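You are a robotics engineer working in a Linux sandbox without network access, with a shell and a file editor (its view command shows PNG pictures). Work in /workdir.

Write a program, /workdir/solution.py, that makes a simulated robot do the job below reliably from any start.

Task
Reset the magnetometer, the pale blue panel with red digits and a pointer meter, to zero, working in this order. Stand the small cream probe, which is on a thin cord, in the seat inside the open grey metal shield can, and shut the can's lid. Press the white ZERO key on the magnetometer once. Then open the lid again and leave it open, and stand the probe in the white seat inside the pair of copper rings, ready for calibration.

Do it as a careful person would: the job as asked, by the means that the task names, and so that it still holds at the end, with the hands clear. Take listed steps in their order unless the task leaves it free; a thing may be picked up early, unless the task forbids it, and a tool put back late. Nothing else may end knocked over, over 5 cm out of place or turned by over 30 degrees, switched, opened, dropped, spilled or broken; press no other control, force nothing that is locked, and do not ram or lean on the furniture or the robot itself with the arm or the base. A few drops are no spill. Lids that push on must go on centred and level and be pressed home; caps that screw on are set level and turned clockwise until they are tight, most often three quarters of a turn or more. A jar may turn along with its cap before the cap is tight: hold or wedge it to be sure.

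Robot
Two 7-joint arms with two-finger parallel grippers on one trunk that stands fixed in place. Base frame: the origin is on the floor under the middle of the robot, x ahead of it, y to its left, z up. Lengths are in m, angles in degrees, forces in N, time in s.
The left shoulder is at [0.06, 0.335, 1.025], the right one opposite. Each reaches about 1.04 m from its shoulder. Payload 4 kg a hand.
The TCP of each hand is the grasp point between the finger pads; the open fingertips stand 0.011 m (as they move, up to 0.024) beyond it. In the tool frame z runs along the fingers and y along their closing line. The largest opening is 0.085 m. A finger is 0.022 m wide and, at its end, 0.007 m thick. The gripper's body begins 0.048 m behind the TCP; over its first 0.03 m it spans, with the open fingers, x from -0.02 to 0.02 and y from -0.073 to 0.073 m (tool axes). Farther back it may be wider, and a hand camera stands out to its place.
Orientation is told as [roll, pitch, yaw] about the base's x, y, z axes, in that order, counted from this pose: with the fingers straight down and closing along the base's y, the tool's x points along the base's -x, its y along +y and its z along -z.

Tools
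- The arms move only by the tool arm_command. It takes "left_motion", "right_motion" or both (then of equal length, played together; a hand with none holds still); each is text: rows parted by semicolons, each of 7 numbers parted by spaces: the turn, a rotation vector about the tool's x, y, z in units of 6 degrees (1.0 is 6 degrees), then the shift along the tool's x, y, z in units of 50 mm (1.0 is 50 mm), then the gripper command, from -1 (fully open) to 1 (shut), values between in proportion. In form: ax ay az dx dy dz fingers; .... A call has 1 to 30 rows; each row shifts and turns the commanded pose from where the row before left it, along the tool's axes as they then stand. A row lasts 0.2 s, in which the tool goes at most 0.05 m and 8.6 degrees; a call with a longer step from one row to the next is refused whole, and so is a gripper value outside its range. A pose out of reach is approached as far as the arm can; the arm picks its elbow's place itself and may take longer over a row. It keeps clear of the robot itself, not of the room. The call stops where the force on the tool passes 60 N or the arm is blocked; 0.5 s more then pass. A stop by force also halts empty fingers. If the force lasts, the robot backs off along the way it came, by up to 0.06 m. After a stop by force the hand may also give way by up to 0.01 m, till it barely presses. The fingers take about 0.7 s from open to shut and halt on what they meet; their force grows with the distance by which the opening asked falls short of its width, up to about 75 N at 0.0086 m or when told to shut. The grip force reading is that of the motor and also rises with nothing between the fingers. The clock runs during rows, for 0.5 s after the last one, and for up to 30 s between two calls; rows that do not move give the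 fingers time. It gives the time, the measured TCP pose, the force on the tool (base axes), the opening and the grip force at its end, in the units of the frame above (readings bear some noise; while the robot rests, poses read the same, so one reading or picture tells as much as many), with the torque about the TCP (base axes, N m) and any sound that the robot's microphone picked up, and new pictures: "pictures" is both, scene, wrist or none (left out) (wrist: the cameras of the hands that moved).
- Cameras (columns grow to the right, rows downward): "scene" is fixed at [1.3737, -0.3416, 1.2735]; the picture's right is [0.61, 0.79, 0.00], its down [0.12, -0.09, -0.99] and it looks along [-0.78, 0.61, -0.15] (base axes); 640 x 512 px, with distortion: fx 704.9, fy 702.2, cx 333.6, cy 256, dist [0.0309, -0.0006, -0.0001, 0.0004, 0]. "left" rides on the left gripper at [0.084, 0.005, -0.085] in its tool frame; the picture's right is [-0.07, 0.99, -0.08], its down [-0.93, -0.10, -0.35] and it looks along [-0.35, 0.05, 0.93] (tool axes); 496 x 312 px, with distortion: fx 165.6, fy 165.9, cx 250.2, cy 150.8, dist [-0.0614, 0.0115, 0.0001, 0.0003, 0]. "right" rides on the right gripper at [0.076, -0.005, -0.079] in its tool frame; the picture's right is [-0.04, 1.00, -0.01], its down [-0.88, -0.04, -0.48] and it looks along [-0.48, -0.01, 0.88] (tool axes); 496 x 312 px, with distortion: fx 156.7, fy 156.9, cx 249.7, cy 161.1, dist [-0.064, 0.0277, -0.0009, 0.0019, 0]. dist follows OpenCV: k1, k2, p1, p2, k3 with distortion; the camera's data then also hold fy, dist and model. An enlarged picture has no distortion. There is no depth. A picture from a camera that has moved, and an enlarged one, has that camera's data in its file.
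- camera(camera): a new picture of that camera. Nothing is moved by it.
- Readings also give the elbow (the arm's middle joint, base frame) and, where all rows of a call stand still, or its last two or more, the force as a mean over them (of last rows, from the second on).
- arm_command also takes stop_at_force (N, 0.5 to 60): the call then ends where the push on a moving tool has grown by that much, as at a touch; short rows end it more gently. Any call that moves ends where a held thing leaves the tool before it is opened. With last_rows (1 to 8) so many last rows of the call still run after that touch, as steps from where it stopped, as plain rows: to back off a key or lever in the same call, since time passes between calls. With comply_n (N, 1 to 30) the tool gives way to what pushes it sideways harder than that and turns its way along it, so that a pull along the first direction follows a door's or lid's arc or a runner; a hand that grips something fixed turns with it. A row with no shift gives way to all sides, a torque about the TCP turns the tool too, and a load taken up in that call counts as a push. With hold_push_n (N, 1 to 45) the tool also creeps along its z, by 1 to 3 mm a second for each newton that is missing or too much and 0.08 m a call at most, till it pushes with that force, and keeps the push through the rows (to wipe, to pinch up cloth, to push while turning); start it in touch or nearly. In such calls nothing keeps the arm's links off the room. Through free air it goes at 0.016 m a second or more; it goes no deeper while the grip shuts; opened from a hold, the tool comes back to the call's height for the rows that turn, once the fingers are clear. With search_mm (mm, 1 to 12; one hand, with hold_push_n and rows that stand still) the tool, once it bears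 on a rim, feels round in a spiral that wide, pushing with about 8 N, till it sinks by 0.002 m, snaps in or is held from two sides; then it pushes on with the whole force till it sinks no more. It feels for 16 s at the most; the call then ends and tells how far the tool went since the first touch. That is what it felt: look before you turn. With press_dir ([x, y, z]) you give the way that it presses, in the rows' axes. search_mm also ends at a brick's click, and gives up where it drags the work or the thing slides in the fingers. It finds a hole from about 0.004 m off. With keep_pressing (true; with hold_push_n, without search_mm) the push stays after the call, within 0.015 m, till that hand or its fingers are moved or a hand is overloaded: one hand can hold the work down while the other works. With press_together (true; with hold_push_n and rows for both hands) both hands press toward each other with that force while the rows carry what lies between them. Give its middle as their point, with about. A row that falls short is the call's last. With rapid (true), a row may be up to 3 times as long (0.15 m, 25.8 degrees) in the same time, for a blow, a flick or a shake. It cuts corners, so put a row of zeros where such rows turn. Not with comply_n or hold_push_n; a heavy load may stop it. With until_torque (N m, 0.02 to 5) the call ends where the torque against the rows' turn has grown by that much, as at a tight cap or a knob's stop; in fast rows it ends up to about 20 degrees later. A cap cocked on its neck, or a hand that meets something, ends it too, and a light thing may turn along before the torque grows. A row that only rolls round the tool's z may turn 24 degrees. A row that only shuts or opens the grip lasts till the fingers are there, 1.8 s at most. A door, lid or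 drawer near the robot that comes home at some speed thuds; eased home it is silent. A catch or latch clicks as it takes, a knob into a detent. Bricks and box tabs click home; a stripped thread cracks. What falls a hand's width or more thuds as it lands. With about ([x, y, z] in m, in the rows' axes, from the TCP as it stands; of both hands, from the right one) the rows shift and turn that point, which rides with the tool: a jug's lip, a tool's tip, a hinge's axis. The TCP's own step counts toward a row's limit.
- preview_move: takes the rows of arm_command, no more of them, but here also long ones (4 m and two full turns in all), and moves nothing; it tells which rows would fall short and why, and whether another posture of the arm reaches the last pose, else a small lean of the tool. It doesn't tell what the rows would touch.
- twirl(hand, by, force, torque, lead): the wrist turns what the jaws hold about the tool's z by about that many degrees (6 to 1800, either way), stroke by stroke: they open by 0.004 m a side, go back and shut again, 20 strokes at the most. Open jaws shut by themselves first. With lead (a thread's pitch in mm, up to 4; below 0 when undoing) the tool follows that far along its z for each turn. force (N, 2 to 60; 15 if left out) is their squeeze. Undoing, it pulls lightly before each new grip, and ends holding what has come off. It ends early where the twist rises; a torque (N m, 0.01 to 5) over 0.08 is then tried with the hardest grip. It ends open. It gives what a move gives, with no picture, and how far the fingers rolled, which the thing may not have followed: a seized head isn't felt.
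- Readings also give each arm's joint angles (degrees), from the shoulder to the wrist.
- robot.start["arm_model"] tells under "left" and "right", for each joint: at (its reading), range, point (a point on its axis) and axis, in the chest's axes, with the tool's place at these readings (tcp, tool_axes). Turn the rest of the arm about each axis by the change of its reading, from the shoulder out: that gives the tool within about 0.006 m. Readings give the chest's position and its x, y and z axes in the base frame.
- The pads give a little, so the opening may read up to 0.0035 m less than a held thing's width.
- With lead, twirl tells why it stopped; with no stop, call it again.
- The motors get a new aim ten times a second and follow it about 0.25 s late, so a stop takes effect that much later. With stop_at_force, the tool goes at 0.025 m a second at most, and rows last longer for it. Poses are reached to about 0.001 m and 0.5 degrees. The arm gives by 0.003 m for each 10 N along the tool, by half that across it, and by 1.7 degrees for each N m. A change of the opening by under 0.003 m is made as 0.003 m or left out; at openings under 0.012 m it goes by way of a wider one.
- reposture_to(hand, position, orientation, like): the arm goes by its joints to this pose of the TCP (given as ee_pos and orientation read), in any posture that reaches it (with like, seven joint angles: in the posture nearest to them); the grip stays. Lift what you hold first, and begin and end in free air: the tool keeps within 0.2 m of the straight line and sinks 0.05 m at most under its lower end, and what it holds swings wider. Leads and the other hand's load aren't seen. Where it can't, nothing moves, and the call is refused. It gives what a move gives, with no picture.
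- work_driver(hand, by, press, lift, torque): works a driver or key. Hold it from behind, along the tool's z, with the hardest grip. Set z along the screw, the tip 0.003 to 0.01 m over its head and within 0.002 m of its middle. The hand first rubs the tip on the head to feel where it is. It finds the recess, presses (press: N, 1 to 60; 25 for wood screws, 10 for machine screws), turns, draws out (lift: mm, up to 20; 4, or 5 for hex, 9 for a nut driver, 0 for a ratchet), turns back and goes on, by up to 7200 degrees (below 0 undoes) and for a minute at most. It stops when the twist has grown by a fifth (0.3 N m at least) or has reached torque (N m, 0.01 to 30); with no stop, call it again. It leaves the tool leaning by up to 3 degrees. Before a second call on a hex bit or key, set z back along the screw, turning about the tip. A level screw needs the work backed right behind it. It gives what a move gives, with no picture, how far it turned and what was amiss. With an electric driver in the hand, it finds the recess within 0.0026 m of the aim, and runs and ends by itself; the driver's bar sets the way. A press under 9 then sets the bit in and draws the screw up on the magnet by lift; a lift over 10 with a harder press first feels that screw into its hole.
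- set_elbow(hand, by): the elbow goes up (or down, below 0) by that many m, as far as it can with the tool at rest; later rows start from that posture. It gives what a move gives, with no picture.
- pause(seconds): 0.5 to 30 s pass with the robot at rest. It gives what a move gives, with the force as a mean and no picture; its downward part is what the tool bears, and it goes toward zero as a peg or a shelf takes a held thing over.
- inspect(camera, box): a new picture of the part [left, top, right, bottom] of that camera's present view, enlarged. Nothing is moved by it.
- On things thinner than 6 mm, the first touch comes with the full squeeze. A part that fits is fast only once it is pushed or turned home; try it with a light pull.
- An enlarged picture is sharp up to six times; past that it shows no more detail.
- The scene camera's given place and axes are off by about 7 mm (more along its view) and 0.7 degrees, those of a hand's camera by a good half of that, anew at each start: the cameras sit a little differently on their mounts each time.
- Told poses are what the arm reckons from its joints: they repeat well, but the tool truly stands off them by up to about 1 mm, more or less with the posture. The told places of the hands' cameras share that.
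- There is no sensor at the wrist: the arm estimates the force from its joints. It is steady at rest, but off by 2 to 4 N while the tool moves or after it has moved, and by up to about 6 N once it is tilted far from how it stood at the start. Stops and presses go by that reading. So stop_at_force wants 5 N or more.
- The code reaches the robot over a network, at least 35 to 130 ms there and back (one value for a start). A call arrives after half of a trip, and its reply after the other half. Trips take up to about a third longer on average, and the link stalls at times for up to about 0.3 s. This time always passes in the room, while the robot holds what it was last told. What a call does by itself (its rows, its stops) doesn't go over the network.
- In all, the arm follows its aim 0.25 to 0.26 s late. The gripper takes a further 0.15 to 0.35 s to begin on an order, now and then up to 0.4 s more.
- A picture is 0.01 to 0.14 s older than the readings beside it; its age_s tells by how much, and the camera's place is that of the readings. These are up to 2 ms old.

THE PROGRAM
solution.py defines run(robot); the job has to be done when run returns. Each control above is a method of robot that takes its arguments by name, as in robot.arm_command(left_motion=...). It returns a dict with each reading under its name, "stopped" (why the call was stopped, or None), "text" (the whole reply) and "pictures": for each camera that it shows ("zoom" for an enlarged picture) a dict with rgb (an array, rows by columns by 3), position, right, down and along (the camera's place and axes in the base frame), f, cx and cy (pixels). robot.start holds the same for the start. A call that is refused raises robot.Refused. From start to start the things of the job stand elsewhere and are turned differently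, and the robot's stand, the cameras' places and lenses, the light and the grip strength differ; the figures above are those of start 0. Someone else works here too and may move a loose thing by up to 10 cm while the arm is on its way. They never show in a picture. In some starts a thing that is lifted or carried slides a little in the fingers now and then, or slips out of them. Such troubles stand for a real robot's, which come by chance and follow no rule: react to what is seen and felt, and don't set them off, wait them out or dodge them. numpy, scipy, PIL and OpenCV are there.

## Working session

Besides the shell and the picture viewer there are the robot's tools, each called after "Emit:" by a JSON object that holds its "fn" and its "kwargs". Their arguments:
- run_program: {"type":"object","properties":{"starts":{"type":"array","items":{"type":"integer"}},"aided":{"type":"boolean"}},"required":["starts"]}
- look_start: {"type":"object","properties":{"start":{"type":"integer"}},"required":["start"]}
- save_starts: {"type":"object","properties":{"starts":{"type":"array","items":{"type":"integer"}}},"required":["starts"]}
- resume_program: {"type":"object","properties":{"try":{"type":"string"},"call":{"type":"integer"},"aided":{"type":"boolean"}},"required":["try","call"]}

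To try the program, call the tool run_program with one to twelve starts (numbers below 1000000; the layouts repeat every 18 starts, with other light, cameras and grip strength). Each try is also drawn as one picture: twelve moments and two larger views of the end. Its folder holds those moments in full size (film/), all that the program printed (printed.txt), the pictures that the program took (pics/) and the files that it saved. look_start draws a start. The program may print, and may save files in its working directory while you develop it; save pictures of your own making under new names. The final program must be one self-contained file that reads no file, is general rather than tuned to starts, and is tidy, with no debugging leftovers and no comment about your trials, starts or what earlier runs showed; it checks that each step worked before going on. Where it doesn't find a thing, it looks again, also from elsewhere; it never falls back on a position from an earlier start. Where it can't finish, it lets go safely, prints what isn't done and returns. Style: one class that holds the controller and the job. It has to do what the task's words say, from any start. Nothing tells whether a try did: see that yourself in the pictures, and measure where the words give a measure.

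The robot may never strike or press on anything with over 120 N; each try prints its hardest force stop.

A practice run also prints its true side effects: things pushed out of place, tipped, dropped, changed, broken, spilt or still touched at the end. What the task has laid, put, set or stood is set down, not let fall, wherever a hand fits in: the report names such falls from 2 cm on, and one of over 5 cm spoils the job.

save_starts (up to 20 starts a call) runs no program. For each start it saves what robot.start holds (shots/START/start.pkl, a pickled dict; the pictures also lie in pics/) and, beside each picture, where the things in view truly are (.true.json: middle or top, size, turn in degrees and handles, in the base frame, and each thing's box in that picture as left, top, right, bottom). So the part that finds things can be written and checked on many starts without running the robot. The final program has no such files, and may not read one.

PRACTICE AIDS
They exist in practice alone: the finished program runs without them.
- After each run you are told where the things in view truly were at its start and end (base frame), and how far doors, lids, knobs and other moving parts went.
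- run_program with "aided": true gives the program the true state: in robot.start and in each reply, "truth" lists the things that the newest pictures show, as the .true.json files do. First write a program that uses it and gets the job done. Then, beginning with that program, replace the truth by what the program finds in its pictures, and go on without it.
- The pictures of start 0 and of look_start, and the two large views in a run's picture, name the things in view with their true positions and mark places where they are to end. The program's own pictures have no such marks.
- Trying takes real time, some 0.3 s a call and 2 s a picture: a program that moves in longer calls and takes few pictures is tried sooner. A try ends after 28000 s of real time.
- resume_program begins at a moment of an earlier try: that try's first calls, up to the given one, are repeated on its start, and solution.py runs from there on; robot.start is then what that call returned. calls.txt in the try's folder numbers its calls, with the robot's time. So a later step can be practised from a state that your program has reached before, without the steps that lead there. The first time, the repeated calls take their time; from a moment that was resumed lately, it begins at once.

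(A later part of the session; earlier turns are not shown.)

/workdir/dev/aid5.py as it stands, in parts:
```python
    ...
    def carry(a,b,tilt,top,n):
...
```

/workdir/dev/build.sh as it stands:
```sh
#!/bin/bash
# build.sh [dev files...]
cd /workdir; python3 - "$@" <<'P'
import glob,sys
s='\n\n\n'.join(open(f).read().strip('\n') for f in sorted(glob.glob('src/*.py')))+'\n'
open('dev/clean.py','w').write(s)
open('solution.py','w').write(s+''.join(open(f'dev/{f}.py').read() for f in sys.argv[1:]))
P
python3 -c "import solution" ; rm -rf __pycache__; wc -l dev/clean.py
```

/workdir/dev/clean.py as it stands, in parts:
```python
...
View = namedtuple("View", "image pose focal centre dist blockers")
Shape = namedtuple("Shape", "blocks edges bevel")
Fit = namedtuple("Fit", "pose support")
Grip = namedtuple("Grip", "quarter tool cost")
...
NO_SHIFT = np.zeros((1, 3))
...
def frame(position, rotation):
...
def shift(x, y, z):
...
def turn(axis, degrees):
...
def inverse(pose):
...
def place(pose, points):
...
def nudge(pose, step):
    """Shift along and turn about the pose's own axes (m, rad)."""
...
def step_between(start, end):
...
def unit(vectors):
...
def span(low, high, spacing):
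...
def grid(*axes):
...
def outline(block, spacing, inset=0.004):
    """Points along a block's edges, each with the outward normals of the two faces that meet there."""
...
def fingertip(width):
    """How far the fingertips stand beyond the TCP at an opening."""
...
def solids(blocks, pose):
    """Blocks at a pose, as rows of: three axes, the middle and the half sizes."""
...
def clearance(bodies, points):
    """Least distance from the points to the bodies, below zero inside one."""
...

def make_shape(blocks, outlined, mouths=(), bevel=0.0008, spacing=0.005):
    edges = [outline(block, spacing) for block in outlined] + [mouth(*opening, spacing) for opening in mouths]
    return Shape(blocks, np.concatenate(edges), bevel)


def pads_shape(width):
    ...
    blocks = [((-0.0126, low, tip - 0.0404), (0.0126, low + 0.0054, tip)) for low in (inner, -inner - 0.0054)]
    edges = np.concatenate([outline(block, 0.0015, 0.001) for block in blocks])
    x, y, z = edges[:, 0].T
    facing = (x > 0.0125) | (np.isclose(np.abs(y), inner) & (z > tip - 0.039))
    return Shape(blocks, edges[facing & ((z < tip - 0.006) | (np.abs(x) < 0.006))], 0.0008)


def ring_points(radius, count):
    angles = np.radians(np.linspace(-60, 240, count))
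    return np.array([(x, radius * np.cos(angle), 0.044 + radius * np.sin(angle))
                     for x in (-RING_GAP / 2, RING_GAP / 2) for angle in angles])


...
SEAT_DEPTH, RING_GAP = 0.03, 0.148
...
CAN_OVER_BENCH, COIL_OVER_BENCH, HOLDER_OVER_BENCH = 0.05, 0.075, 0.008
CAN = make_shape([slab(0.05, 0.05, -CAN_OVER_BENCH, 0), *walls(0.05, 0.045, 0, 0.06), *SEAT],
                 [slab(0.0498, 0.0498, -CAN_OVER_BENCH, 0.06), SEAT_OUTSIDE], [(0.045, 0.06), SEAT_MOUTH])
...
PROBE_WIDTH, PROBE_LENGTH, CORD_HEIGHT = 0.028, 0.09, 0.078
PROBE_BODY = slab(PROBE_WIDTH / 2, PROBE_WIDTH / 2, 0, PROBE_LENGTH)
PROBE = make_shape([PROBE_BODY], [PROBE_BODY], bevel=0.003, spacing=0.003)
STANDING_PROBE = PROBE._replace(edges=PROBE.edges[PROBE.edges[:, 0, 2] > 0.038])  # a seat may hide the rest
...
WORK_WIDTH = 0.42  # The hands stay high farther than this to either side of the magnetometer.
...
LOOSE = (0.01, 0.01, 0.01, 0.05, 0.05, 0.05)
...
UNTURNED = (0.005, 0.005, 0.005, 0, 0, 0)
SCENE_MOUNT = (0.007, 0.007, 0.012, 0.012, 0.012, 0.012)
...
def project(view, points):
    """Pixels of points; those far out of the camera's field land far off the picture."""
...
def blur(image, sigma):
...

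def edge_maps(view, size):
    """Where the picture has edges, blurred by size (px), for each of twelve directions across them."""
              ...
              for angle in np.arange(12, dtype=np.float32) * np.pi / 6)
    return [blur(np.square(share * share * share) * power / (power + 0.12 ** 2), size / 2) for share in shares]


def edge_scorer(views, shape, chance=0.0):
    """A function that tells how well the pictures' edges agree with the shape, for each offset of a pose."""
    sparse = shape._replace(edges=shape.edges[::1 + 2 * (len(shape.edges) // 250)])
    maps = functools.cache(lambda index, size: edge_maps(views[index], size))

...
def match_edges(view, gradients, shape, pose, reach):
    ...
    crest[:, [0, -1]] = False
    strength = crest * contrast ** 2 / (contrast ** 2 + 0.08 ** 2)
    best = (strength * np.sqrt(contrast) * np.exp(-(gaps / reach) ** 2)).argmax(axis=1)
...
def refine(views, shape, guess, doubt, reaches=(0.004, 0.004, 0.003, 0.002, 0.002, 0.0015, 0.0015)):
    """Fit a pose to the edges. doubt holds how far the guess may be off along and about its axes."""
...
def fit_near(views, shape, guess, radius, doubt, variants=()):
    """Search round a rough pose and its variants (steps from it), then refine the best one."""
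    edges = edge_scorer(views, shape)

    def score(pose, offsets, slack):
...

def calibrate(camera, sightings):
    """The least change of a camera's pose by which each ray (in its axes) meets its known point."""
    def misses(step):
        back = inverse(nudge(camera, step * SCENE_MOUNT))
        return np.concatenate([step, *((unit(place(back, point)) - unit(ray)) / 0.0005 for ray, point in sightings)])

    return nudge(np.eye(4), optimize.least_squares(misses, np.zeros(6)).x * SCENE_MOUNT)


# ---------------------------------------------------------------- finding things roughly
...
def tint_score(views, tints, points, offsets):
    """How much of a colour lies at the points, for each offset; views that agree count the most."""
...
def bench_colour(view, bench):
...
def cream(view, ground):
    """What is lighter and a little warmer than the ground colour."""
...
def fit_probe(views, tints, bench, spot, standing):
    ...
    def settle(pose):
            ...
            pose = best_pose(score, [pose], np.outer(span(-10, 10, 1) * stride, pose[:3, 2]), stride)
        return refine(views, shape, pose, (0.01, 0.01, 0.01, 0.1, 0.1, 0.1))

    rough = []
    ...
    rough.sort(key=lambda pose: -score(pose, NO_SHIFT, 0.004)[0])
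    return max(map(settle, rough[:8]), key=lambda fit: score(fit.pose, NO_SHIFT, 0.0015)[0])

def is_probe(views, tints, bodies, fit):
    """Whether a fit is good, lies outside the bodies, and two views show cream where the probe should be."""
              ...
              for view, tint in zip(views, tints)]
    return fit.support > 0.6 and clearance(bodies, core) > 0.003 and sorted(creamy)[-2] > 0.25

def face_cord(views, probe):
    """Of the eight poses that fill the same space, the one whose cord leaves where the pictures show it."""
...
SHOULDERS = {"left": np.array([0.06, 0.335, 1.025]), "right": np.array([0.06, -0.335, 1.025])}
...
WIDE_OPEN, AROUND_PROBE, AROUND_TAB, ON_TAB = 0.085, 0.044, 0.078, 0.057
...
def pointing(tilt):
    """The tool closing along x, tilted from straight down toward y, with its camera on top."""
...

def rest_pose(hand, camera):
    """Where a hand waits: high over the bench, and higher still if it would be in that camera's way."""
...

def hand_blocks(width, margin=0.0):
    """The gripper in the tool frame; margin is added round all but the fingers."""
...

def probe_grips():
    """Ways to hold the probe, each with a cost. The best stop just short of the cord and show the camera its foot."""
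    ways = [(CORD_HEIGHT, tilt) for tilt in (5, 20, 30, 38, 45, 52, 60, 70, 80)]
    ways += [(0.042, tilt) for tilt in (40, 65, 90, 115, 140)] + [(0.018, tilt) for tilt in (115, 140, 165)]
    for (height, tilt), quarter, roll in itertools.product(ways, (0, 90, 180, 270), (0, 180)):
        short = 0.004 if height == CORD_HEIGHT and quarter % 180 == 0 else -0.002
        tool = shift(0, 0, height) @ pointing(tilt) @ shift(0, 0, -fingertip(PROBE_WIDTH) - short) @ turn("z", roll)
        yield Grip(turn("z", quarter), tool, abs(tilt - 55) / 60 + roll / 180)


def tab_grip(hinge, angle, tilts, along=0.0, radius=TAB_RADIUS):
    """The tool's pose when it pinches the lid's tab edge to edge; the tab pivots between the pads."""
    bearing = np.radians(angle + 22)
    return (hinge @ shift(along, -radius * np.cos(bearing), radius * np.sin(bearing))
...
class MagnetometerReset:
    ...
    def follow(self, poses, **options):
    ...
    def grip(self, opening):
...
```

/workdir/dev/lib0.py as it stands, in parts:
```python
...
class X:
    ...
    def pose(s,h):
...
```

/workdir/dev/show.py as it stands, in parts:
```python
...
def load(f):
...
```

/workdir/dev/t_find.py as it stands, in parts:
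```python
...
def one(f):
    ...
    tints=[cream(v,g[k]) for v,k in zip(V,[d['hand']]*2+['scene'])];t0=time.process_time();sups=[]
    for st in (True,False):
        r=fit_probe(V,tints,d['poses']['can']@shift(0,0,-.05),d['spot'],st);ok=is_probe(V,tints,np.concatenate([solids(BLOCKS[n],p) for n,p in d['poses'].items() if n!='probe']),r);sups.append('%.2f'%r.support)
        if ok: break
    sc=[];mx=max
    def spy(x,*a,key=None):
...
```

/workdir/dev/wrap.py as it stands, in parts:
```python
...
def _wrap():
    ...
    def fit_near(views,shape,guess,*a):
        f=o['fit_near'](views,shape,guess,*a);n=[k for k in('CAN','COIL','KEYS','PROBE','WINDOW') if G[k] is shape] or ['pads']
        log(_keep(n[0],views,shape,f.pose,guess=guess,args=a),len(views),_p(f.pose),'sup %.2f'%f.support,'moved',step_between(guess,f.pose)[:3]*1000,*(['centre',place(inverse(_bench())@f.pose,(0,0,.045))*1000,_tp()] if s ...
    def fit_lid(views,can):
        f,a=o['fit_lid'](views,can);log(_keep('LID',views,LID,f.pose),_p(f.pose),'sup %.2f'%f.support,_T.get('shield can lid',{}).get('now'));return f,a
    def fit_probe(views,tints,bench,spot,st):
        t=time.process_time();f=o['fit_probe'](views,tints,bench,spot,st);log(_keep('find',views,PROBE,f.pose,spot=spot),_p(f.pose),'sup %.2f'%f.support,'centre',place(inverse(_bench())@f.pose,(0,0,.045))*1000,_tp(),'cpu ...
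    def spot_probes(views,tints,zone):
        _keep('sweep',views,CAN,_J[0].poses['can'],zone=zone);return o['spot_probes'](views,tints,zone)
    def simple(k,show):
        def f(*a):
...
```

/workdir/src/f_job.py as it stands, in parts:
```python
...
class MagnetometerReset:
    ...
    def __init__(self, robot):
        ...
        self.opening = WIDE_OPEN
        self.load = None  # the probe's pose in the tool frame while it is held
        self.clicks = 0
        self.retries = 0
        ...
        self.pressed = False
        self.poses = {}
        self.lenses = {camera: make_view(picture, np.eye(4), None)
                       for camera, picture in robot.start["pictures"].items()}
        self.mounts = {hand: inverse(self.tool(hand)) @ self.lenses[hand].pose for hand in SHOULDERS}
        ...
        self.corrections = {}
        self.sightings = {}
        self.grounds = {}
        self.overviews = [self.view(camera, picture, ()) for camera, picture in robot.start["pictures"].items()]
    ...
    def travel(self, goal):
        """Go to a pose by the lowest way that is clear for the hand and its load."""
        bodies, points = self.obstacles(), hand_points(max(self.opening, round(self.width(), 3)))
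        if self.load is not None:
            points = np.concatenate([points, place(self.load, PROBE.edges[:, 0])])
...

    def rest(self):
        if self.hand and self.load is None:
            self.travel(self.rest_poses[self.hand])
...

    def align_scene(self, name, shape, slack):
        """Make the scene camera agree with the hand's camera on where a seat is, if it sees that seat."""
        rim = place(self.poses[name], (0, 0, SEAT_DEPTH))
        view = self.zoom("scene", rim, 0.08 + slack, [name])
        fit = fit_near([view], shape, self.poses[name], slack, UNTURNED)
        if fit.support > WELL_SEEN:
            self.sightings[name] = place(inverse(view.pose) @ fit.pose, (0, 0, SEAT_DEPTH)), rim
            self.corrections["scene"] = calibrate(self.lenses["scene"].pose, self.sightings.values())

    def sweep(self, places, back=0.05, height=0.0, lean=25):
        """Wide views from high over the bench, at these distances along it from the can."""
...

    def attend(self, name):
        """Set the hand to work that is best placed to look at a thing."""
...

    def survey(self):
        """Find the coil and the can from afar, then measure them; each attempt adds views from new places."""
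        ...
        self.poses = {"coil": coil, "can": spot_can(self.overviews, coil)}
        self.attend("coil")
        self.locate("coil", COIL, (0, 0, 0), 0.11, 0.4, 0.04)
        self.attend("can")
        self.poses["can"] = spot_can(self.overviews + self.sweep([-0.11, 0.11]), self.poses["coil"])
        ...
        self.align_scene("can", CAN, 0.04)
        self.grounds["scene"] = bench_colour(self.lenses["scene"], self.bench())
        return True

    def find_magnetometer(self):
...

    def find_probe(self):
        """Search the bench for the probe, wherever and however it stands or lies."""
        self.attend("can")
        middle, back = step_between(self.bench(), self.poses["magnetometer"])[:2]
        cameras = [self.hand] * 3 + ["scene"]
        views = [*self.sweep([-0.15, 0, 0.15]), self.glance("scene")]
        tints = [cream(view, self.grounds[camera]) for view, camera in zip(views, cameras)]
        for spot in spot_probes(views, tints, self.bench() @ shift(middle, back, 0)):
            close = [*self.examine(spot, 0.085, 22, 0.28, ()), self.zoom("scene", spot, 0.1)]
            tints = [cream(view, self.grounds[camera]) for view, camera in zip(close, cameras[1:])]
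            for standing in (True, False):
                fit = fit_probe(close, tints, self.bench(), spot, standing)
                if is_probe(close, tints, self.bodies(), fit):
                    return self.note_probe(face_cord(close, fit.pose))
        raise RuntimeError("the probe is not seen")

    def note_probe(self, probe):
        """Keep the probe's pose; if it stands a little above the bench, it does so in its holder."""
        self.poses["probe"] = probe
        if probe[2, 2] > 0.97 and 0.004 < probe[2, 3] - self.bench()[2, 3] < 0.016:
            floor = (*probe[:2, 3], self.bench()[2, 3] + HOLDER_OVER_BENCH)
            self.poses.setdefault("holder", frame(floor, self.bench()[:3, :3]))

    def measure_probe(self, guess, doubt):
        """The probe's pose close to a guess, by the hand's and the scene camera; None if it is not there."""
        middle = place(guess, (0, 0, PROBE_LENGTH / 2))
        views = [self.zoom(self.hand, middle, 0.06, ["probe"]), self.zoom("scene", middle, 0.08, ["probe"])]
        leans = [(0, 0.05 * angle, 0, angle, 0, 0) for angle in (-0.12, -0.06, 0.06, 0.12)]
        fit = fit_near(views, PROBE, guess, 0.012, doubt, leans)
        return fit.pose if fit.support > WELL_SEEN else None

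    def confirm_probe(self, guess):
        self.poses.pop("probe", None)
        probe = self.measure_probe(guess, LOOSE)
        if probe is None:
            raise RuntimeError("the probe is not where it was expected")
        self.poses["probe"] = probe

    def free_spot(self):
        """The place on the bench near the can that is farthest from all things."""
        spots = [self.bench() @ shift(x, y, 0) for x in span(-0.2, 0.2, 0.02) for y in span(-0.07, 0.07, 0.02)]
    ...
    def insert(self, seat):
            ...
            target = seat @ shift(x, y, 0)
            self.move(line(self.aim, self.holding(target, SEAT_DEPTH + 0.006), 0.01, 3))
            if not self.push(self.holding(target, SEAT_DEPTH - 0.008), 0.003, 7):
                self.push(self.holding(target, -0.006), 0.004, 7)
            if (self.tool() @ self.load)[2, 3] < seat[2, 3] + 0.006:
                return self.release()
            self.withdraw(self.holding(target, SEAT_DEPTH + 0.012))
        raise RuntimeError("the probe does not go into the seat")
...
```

```bash
cd /workdir && cp -r src /tmp/src_019 && python3 - <<'E'
import sys;sys.path.insert(0,'dev');from ed import *
# per-shape contrast
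sub('a','"blocks edges bevel")','"blocks edges bevel contrast")')
sub('b','''def make_shape(blocks, outlined, mouths=(), bevel=0.0008, spacing=0.005):
''','''def make_shape(blocks, outlined, mouths=(), bevel=0.0008, spacing=0.005, contrast=0.08):
    """A solid of blocks with the edges to look for, how round they are and how clearly they should show."""
''')
sub('b','np.concatenate(edges), bevel)','np.concatenate(edges), bevel, contrast)')
cut('b','    edges = np.concatenate([outline(block, 0.0015','\n\ndef ring_points','''    edges = np.concatenate([outline(block, 0.0015, 0.001) for block in blocks])
    x, y, z = edges[:, 0].T
    facing = (x > 0.0125) | (np.isclose(np.abs(y), inner) & (z > tip - 0.039))
    return make_shape(blocks, blocks)._replace(edges=edges[facing & ((z < tip - 0.006) | (np.abs(x) < 0.006))])
''')
sub('b','bevel=0.003, spacing=0.003)','bevel=0.003, spacing=0.003, contrast=0.04)')
sub('c','def edge_maps(view, size):','def edge_maps(view, size, contrast):')
sub('c','(power + 0.12 ** 2), size / 2) for share in shares]','(power + 2.25 * contrast ** 2), size / 2)\n            for share in shares]')
sub('c','edge_maps(views[index], size))','edge_maps(views[index], size, shape.contrast))')
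sub('c','(contrast ** 2 + 0.08 ** 2)','(contrast ** 2 + shape.contrast ** 2)')
cut('c','def calibrate(',None,'''def calibrate(camera, sightings):
    """The least change of a camera's pose by which each ray (in its axes) meets its point, the newest most nearly."""
    def misses(step):
        back = inverse(nudge(camera, step * SCENE_MOUNT))
        *older, newest = (unit(place(back, point)) - unit(ray) for ray, point in sightings)
        return np.r_[step, np.ravel(older) / 0.0015, newest / 0.0003]

    return nudge(np.eye(4), optimize.least_squares(misses, np.zeros(6)).x * SCENE_MOUNT)
''')
cut('d','def spot_probes(','    edges = edge_scorer(views, shape)\n    tints','''def spot_probes(views, tints, zone, seats, trace):
    """Points over the work zone that are cream in all views, likeliest first; high ones only round the seats."""
    cells = place(zone, grid(span(-WORK_WIDTH, WORK_WIDTH, 0.008), span(-0.42, -0.01, 0.008),
                             span(0.014, 0.174, 0.008)).reshape(-1, 3))
    near_seat = np.linalg.norm(cells[:, None, :2] - [seat[:2, 3] for seat in seats], axis=2).min(axis=1) < 0.13
    cells = cells[near_seat | (cells[:, 2] < zone[2, 3] + PROBE_LENGTH)]
    blobs = [blur(tint, 2) - blur(tint, 25) for tint in tints]
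    score = tint_score(views, blobs, NO_SHIFT, cells) - 2 * np.linalg.norm(cells[:, :2] - trace[:2, 3], axis=1)
    for _ in range(3):
        spot = cells[score.argmax()]
        score[np.linalg.norm(cells - spot, axis=1) < 0.06] = -np.inf
        yield spot


def fit_probe(views, tints, bench, spot, shape):
    """The pose round a cream spot of a probe that stands or, given its whole shape, of one that leans or lies."""
    standing = shape is STANDING_PROBE
''')
cut('e','def rest_pose(','def hand_blocks','''def rest_pose(hand, camera, swing=0):
    """Where a hand waits: high over the bench, and higher still if it would be in that camera's way."""
    axis = place(camera, np.outer(span(0, 1, 0.02), (0, 0, 1)))
    poses = [shift(*SHOULDERS[hand]) @ turn("z", swing - 90) @ shift(0, ahead, up) @ pointing(tilt)
             for ahead, up, tilt in ((0.38, 0.17, 35), (0.43, 0.36, 55))]
    return max(poses, key=lambda pose: min(clearance(solids(hand_blocks(WIDE_OPEN), pose), axis), 0.07))


''')
cut('e','def probe_grips(','def tab_grip','''def probe_grips():
    """Ways to hold the probe, each with a cost. The firmest pass just under the cord; others stop short of it."""
    ways = [(CORD_HEIGHT - 0.017 / np.sin(np.radians(tilt)), tilt) for tilt in (30, 38, 45, 52, 65, 80)]
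    ways += [(CORD_HEIGHT, tilt) for tilt in (5, 25, 45, 60, 75)]
    ways += [(0.042, tilt) for tilt in (90, 115, 140)] + [(0.018, tilt) for tilt in (115, 140, 165)]
    for (height, tilt), quarter, roll in itertools.product(ways, (0, 90, 180, 270), (0, 180)):
        short = height == CORD_HEIGHT and quarter % 180 == 0
        depth = -0.004 if short else 0.002
        tool = shift(0, 0, height) @ pointing(tilt) @ shift(0, 0, depth - fingertip(PROBE_WIDTH)) @ turn("z", roll)
        yield Grip(turn("z", quarter), tool, abs(tilt - 55) / 60 + roll / 180 + 0.6 * short)


''')
sub('f','''        self.sightings = {}
''','''        self.sightings = []
''')
sub('f','''        self.poses = {}
        self.lenses''','''        self.poses = {}
        self.trace = None  # where the probe was last seen or felt
        self.lenses''')
sub('f','''            self.load = None
            raise RuntimeError("the probe slipped''','''            self.load, self.trace = None, self.tool()
            raise RuntimeError("the probe slipped''')
sub('f','''        """Go to a pose by the lowest way that is clear for the hand and its load."""
''','''        """Go to a pose by the lowest way that is clear for the hand and its load."""
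        self.make_room(goal)
''')
sub('f','''    def rest(self):
''','''    def make_room(self, goal):
        """Swing the resting arm outward before the working hand comes over to its side."""
        other, side = ("right", -1) if self.hand == "left" else ("left", 1)
        if side * goal[1, 3] > 0.1 and side * (self.tool(other)[1, 3] - SHOULDERS[other][1]) < 0.2:
            self.rest_poses[other] = rest_pose(other, self.lenses["scene"].pose, 45 * side)
            self.straighten(other)

    def rest(self):
''')
cut('f','    def align_scene(','    def sweep','''    def align_scene(self, name, shape, slack):
        """Make the scene camera agree with the hand's camera on where a thing is, if it sees that thing."""
        point = (0, 0, SEAT_DEPTH)
        view = self.zoom("scene", place(self.poses[name], point), 0.08 + slack, [name])
        fit = fit_near([view], shape, self.poses[name], slack, UNTURNED)
        if fit.support > 0.6:
            self.sightings.append((place(inverse(view.pose) @ fit.pose, point), place(self.poses[name], point)))
            self.corrections["scene"] = calibrate(self.lenses["scene"].pose, self.sightings)

''')
cut('f','    def attend(','    def survey','''    def attend(self, pose):
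        """Set the hand to work that is best placed to look at a thing."""
        distances = {hand: np.linalg.norm(pose[:3, 3] - shoulder) for hand, shoulder in SHOULDERS.items()}
        self.use(min(SHOULDERS, key=lambda hand: 2.5 * distances[hand] + self.reluctance(hand)))

''')
s=open('src/f_job.py').read().replace('self.attend("can")','self.attend(self.poses["can"])').replace('self.attend("coil")','self.attend(coil)');open('src/f_job.py','w').write(s)
sub('f','''        self.grounds["scene"] = bench_colour(self.lenses["scene"], self.bench())
''','''        self.grounds["scene"] = bench_colour(self.lenses["scene"], self.bench())
        self.trace = self.poses["can"]
''')
cut('f','    def find_probe(','    def free_spot','''    def find_probe(self):
        """Search the bench for the probe, wherever and however it stands or lies."""
        self.attend(self.trace)
        along = np.clip(step_between(self.bench(), self.trace)[0], -0.15, 0.15)
        zone = self.bench() @ shift(*step_between(self.bench(), self.poses["magnetometer"])[:2], 0)
        cameras = [self.hand] * 3 + ["scene"]
        views = [*self.sweep([along - 0.15, along, along + 0.15]), self.glance("scene")]
        tints = [cream(view, self.grounds[camera]) for view, camera in zip(views, cameras)]
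        for spot in spot_probes(views, tints, zone, [self.poses["can"], self.poses["coil"]], self.trace):
            close = [*self.examine(spot, 0.085, 22, 0.28, ()), self.zoom("scene", spot, 0.1)]
            tints = [cream(view, self.grounds[camera]) for view, camera in zip(close, cameras[1:])]
            for shape in (STANDING_PROBE, PROBE):
                fit = fit_near(close[:2], shape, fit_probe(close, tints, self.bench(), spot, shape), 0.008, UNTURNED)
                if is_probe(close, tints, self.bodies(), fit):
                    self.note_probe(face_cord(close, fit.pose))
                    return self.align_scene("probe", shape, 0.01)
        raise RuntimeError("the probe is not seen")

    def note_probe(self, probe):
        """Keep the probe's pose; if it stands a little above the bench, it does so in its holder."""
        self.poses["probe"] = self.trace = probe
        if probe[2, 2] > 0.97 and 0.004 < probe[2, 3] - self.bench()[2, 3] < 0.016:
            floor = (*probe[:2, 3], self.bench()[2, 3] + HOLDER_OVER_BENCH)
            self.poses.setdefault("holder", frame(floor, self.bench()[:3, :3]))

    def measure_probe(self, guess, doubt):
        """The probe's pose close to a guess, or None; something may hide it from the scene camera."""
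        middle = place(guess, (0, 0, PROBE_LENGTH / 2))
        views = [self.zoom(self.hand, middle, 0.06, ["probe"]), self.zoom("scene", middle, 0.08, ["probe"])]
        leans = [(0, 0.05 * angle, 0, angle, 0, 0) for angle in (-0.12, -0.06, 0.06, 0.12)]
        for used, support in ((views, 0.62), (views[:1], 0.8)):
            fit = fit_near(used, PROBE, guess, 0.012, doubt, leans)
            if fit.support > support:
                return fit.pose
        return None

    def confirm_probe(self, guess):
        self.poses.pop("probe", None)
        self.trace = guess
        probe = self.measure_probe(guess, LOOSE)
        if probe is None:
            raise RuntimeError("the probe is not where it was expected")
        self.poses["probe"] = probe

''')
sub('d','''        return refine(views, shape, pose, (0.01, 0.01, 0.01, 0.1, 0.1, 0.1))
''','''        return refine(views, shape, pose, (0.01, 0.01, 0.01, 0.1, 0.1, 0.1)).pose
''')
sub('d','key=lambda fit: score(fit.pose, NO_SHIFT, 0.0015)[0])','key=lambda pose: score(pose, NO_SHIFT, 0.0015)[0])')
sub('f','''self.holding(target, SEAT_DEPTH + 0.006), 0.01, 3))
            if not self.push(self.holding(target, SEAT_DEPTH - 0.008), 0.003, 7):
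                self.push(self.holding(target, -0.006), 0.004, 7)
            if (self.tool() @ self.load)[2, 3] < seat[2, 3] + 0.006:
                return self.release()
            self.withdraw(self.holding(target, SEAT_DEPTH + 0.012))''','''self.holding(target, SEAT_DEPTH + 0.011), 0.01, 3))
            if not self.push(self.holding(target, SEAT_DEPTH - 0.01), 0.003, 7):
                self.push(self.holding(target, -0.012), 0.004, 7)
            if (self.tool() @ self.load)[2, 3] < seat[2, 3] + 0.011:
                return self.release()
            self.withdraw(self.holding(target, SEAT_DEPTH + 0.018))''')
s=open('dev/wrap.py').read()
a=s.index("    def fit_probe(");b=s.index("    def simple(")
s=s[:a]+'''    def fit_probe(views,tints,bench,spot,shape):
        f=o['fit_probe'](views,tints,bench,spot,shape);_keep('find',views,PROBE,f,spot=spot);return f
    def spot_probes(views,tints,zone,seats,trace):
        _keep('sweep',views,CAN,_J[0].poses['can'],zone=zone,trace=trace);return o['spot_probes'](views,tints,zone,seats,trace)
'''+s[b:]
s=s.replace("('CAN','COIL','KEYS','PROBE','WINDOW')","('CAN','COIL','KEYS','PROBE','STANDING_PROBE','WINDOW')").replace("if shape is PROBE else []","if 'PROBE' in n[0] else []").replace("log(_keep(n[0],","log(_keep('loc' if 'PROBE' in n[0] and a[1] is UNTURNED else n[0],")
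open('dev/wrap.py','w').write(s)
s=open('dev/t_find.py').read().replace("for st in (True,False):","for st in (STANDING_PROBE,PROBE):").replace("r=fit_probe(V,tints,d['poses']['can']@shift(0,0,-.05),d['spot'],st);","r=fit_near(V[:2],st,fit_probe(V,tints,d['poses']['can']@shift(0,0,-.05),d['spot'],st),.008,UNTURNED);").replace("    sc=[];mx=max","    sups.append('S%.2f'%fit_near(V[2:],st,r.pose,.01,UNTURNED).support)\n    sc=[];mx=max");open('dev/t_find.py','w').write(s)
E
dev/build.sh wrap; time python3 dev/t_find.py runs/015_* runs/016_* runs/019_* | awk '{print $1,$2,$5,$7,$9,$10,$12}' | paste - - 
```

```text
1253 dev/clean.py
ok 1517/042 t0/1 2,-2,-1 0.94/S0.99 Y 1,0,0	ok 156/042 t0/1 1,0,0 0.97/S0.98 Y 1,0,0
ok 156/158 t0/0 1,0,0 0.85/S0.00 Y 1,0,0	ok 159/047 t0/2 -2,0,1 0.85/S0.92 Y 1,0,0
rej 159/052 t0/74 -548,141,32 0.01/0.99/S0.04 n 0,1,-1	ok 159/057 t0/1 -2,0,0 0.96/S0.99 Y 1,0,0
ok 1637/042 t0/1 -1,0,0 0.91/S0.97 Y 1,0,0	ok 1638/042 t0/0 1,-2,-1 0.95/S0.95 Y 1,0,0
ok 1638/158 t0/0 1,-1,0 0.88/S0.91 Y 1,0,0	ok 1638/172 t0/0 1,-2,1 0.89/S0.93 Y 1,0,0
ok 1638/196 t0/1 1,-2,1 0.89/S0.95 Y 1,0,0	rej 1638/233 t0/90 -83,225,20 0.57/0.68/S0.65 n 0,1,-1
ok 1638/247 t0/1 1,-1,0 0.87/S0.84 Y 1,0,0	rej 1638/252 t0/42 -198,247,-12 0.00/0.99/S0.58 n -1,0,1
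rej 1638/257 t0/54 -171,238,5 0.19/0.94/S0.41 n 1,0,-1	ok 1638/271 t0/1 1,-1,0 0.88/S0.78 Y 1,0,0
ok 1638/383 t0/0 0,-2,1 0.91/S0.95 Y 0,1,0	ok 1638/498 t0/0 1,-2,-2 0.83/S0.97 Y -1,0,0
ok 1638/524 t0/0 0,-2,-1 0.94/S0.94 Y -1,0,0	ok 1641/047 t0/0 -1,-1,0 0.95/S0.99 Y 1,0,0
ok 1642/042 t0/0 2,-1,1 0.97/S0.95 Y 1,0,0	ok 1646/042 t0/1 1,-1,0 0.97/S0.95 Y 1,0,0
ok 1646/056 t0/0 1,-2,0 0.90/S0.97 Y 1,0,0	ok 1647/047 t0/0 -1,-1,0 0.95/S0.99 Y 1,0,0
ok 1648/042 t0/0 0,-3,-1 0.95/S0.97 Y 1,0,0	ok 1648/251 t0/1 0,0,-1 0.92/S0.89 Y 1,0,0
ok 1652/042 t0/1 -2,2,-1 0.92/S0.99 Y 1,0,0	ok 1652/159 t0/0 -1,1,0 0.89/S0.95 Y 1,0,0
ok 1652/183 t0/0 0,1,0 0.80/S0.95 Y 1,0,0	ok 1652/289 t0/1 0,3,0 0.89/S0.98 Y 1,0,0
ok 1652/313 t0/1 -1,2,-1 0.84/S0.97 Y 1,0,0	ok 1652/422 t0/1 1,3,0 0.97/S0.89 Y 1,0,0
rej 1652/462 t0/86 -90,239,18 0.06/0.90/S0.16 n 0,0,1	rej 1652/467 t0/62 -200,273,-16 0.00/0.00/S0.15 n 0,0,-1
ok 1652/472 t0/1 -1,1,0 0.84/S0.87 Y 1,0,0	ok 1653/048 t0/1 -1,-1,0 0.92/S0.95 Y 1,0,0
ok 1927/046 t0/1 -1,-1,0 0.99/S0.83 Y 1,0,0	ok 1927/181 t8/8 -1,0,1 1.00/S0.93 Y 1,0,0
ok 1936/046 t0/1 1,1,0 0.93/S0.97 Y 1,0,0	ok 1938/046 t0/0 1,-2,-1 0.93/S0.97 Y 1,0,0
ok 1939/093 t0/1 -1,1,-2 0.91/S0.93 Y 1,0,0	ok 1940/046 t0/1 2,-2,0 0.92/S0.97 Y 1,0,0
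ok 1940/075 t0/0 2,-1,-1 0.81/S0.89 Y 1,0,0	ok 1943/051 t0/1 -3,0,0 0.93/S0.94 Y 1,0,0
ok 1948/046 t0/0 1,-3,-1 0.96/S0.97 Y 1,0,0	ok 1948/074 t88/88 1,-2,-1 0.33/0.99/S0.13 Y 0,1,0
rej 1948/094 t88/14 -645,210,79 0.09/0.87/S0.30 n 1,-1,0	rej 1948/099 t88/25 -664,195,117 0.46/0.74/S0.46 n 1,0,0
rej 1948/104 t88/90 -763,200,118 0.41/0.81/S0.90 n 0,-1,1	rej 1948/118 t88/70 -635,225,97 0.17/0.52/S0.49 n -1,0,0
rej 1948/123 t88/26 -586,-50,32 0.63/0.64/S0.40 n 0,1,0	rej 1948/128 t88/52 -806,207,70 0.13/0.87/S0.70 n 1,0,-1
ok 1948/144 t88/87 1,-2,-1 0.36/1.00/S0.19 Y 0,1,0	rej 1948/164 t88/17 -634,210,130 0.29/0.54/S0.63 n 0,1,0
rej 1948/169 t88/26 -585,-47,36 0.68/0.56/S0.10 n 1,0,0	rej 1948/174 t88/87 -761,206,123 0.43/0.83/S0.25 n 0,-1,1
rej 1948/188 t88/60 -630,220,133 0.36/0.49/S0.47 n 0,1,1	rej 1948/193 t88/25 -587,-47,35 0.47/0.61/S0.20 n 1,0,0
BAD 1948/198 t88/111 -697,181,158 0.39/0.80/S0.34 Y 0,0,-1	ok 1948/214 t88/87 1,-2,-1 0.36/0.99/S0.16 Y 0,1,0
rej 1948/234 t88/23 -636,212,117 0.13/0.56/S0.50 n 0,1,0	rej 1948/239 t88/27 -586,-50,32 0.85/0.63/S0.26 n 0,1,0
rej 1948/244 t88/13 -631,208,152 0.37/0.65/S0.25 n 0,1,0	rej 1948/258 t88/31 -583,-52,28 0.55/0.62/S0.00 n 1,0,0
rej 1948/263 t88/81 -642,231,147 0.20/0.54/S0.60 n -1,0,0	rej 1948/268 t88/52 -763,201,103 0.25/0.94/S0.73 n -1,0,1
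ok 1952/046 t0/1 -2,2,-1 0.91/S0.89 Y 1,0,0	
real	2m48.373s
user	5m17.415s
sys	0m2.922s
```

```bash
cd /workdir && python3 - <<'E'
import sys;sys.path.insert(0,'dev');from ed import *
sub('d','fit.support > 0.6 and clearance','fit.support > 0.72 and clearance')
E
dev/build.sh wrap; cat > dev/t_spot.py <<'E'
from show import *
for f in sorted(sum((glob.glob(d+'/*_sweep.pkl') for d in sys.argv[1:]),[])):
    d=load(f);B=inverse(d['bench']);t=d['truth']['fluxgate probe'];V=d['views'];g=d['grounds'];P=d['poses']
    tints=[cream(v,g[k]) for v,k in zip(V,[d['hand']]*3+['scene'])]
    e=[int(np.linalg.norm(s-t['centre'])*1000) for s in spot_probes(V,tints,d['zone'],[P['can'],P['coil']],d.get('trace',P['can']))]
    print(f[6:8]+f[14:-10],e[0] if e[0]<50 else e,end='; ')
E
python3 dev/t_spot.py runs/015_* runs/016_* runs/019_*
```

```text
1253 dev/clean.py
1517/037 34; 156/037 34; 156/153 41; 159/042 31; 1637/037 34; 1638/037 35; 1638/153 47; 1638/167 47; 1638/191 47; 1638/228 46; 1638/242 38; 1638/266 38; 1638/378 41; 1638/493 41; 1638/519 41; 1641/042 35; 1642/037 35; 1646/037 35; 1646/051 35; 1647/042 35; 1648/037 35; 1648/246 26; 1652/037 34; 1652/154 48; 1652/178 48; 1652/284 42; 1652/308 41; 1652/417 42; 1652/457 47; 1653/043 33; 1927/041 32; 1927/176 32; 1936/041 35; 1938/041 35; 1939/044 34; 1939/066 34; 1939/088 34; 1940/041 37; 1940/070 37; 1943/046 36; 1948/041 37; 1948/069 [76, 23, 655]; 1948/089 [663, 580, 82]; 1948/113 [589, 663, 82]; 1948/139 [76, 23, 42]; 1948/159 [581, 663, 82]; 1948/183 [581, 663, 82]; 1948/209 [76, 23, 655]; 1948/229 [589, 663, 640]; 1948/253 [580, 655, 574]; 1952/041 35; 
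```

```bash
cd /workdir && python3 - <<'E'
import sys;sys.path.insert(0,'dev')
from show import *
ims=[]
for f in ('069','089'):
    d=load('runs/019_start48/%s_sweep.pkl'%f);t=d['truth']['fluxgate probe'];V=d['views'];g=d['grounds'];P=d['poses']
    tints=[cream(v,g[k]) for v,k in zip(V,[d['hand']]*3+['scene'])]
    S=list(spot_probes(V,tints,d['zone'],[P['can'],P['coil']],P['can']))
    print([place(inverse(d['bench']),s)*1000 for s in S])
    for v,tt in zip(V,tints):
        im=v.image.astype(np.uint8).copy();im[...,0]=np.maximum(im[...,0],255*tt)
        for s in S: cv2.circle(im,tuple(project(v,s).astype(int).tolist()),5,(0,255,0),1)
        ims.append(cv2.resize(im,(400,260)))
mont(ims,4,'dev/m.png')
E
```

```text
[array([289.36, -17.52,  27.94]), array([305.43,  -1.51, -36.06]), array([-293.76,  201.89,   35.94])]
[array([-301.76,  201.92,   35.94]), array([-246.8 ,  -55.56,   19.94]), array([273.33, -25.5 ,  19.94])]
```

View /workdir/dev/m.png

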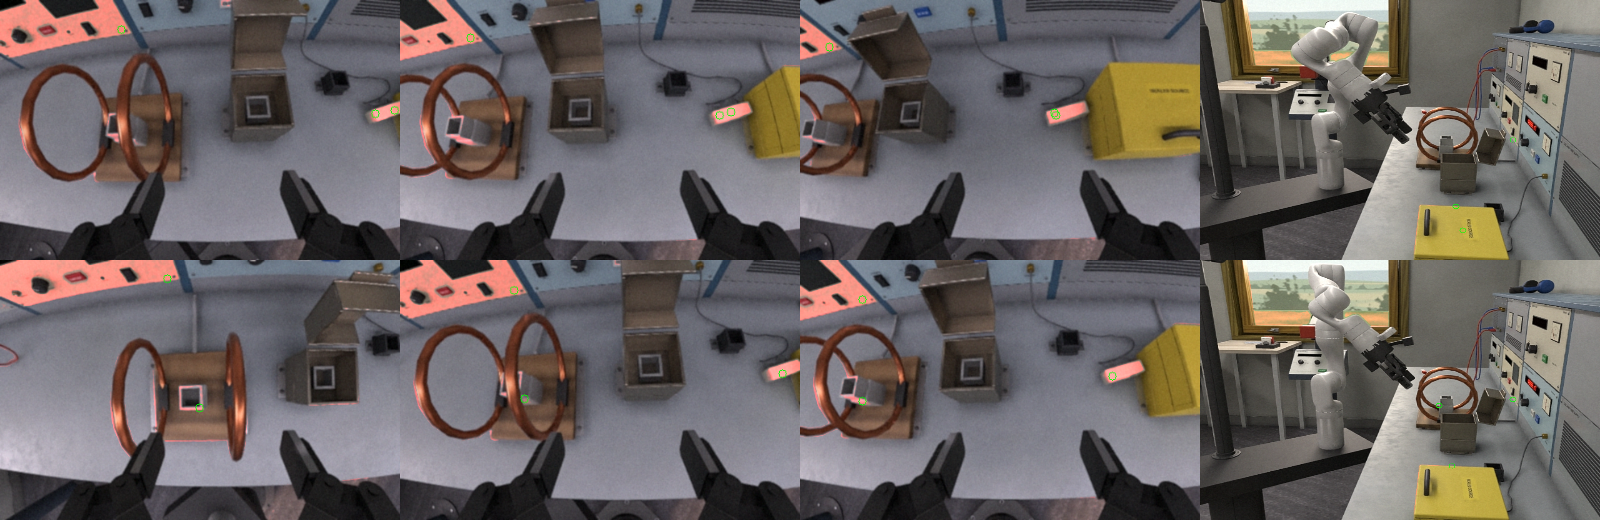

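```bash
cd /workdir && python3 - <<'E'
import sys;sys.path.insert(0,'dev');from ed import *
sub('d','''    score = tint_score(views, blobs, NO_SHIFT, cells) - 2 * np.linalg.norm(cells[:, :2] - trace[:2, 3], axis=1)
''','''    score = (tint_score(views, blobs, NO_SHIFT, cells) - 3 * cells[:, 2]
             - 2 * np.linalg.norm(cells[:, :2] - trace[:2, 3], axis=1))
''')
E
cat > dev/drop.py <<'E'


class Dropper(Dev):
    """Practice only: opens the fingers part way through a carry."""
    drops=0;armed=False
    def stand_probe(s,name,shape):
        s.goal=name;return super().stand_probe(name,shape)
    def insert(s,seat):
        s.armed=s.drops<(1 if s.goal=='can' else 2);return super().insert(seat)
    def move(s,poses,**k):
        if s.armed and s.load is not None:
            s.armed=False;s.drops+=1
            rng=np.random.default_rng(int(s.reading['clock']*1000));n=int(len(poses)*rng.uniform(.15,.95))+1
            s.follow(poses[:n]);s.load=None;s.trace=s.tool();s.grip(.036);s.grip(0);log('DROPPED at',_p(s.tool()))
            raise RuntimeError('(forced drop)')
        return super().move(poses,**k)
def run(robot):
    _T.clear();_N[0]=0
    _J[0]=Dropper(_R(robot));_J[0].run()
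E
dev/build.sh wrap drop; python3 dev/t_spot.py runs/015_* runs/016_* runs/019_*
```

```text
1254 dev/clean.py
1517/037 27; 156/037 34; 156/153 41; 159/042 31; 1637/037 34; 1638/037 35; 1638/153 47; 1638/167 47; 1638/191 47; 1638/228 27; 1638/242 38; 1638/266 38; 1638/378 41; 1638/493 41; 1638/519 41; 1641/042 35; 1642/037 35; 1646/037 35; 1646/051 35; 1647/042 35; 1648/037 35; 1648/246 26; 1652/037 34; 1652/154 40; 1652/178 48; 1652/284 42; 1652/308 41; 1652/417 42; 1652/457 47; 1653/043 33; 1927/041 24; 1927/176 32; 1936/041 35; 1938/041 35; 1939/044 34; 1939/066 34; 1939/088 34; 1940/041 37; 1940/070 37; 1943/046 36; 1948/041 30; 1948/069 [76, 23, 42]; 1948/089 [663, 580, 82]; 1948/113 [589, 663, 82]; 1948/139 [76, 23, 42]; 1948/159 [581, 663, 82]; 1948/183 [581, 663, 82]; 1948/209 [76, 23, 655]; 1948/229 [587, 663, 640]; 1948/253 [580, 655, 82]; 1952/041 35; 
```

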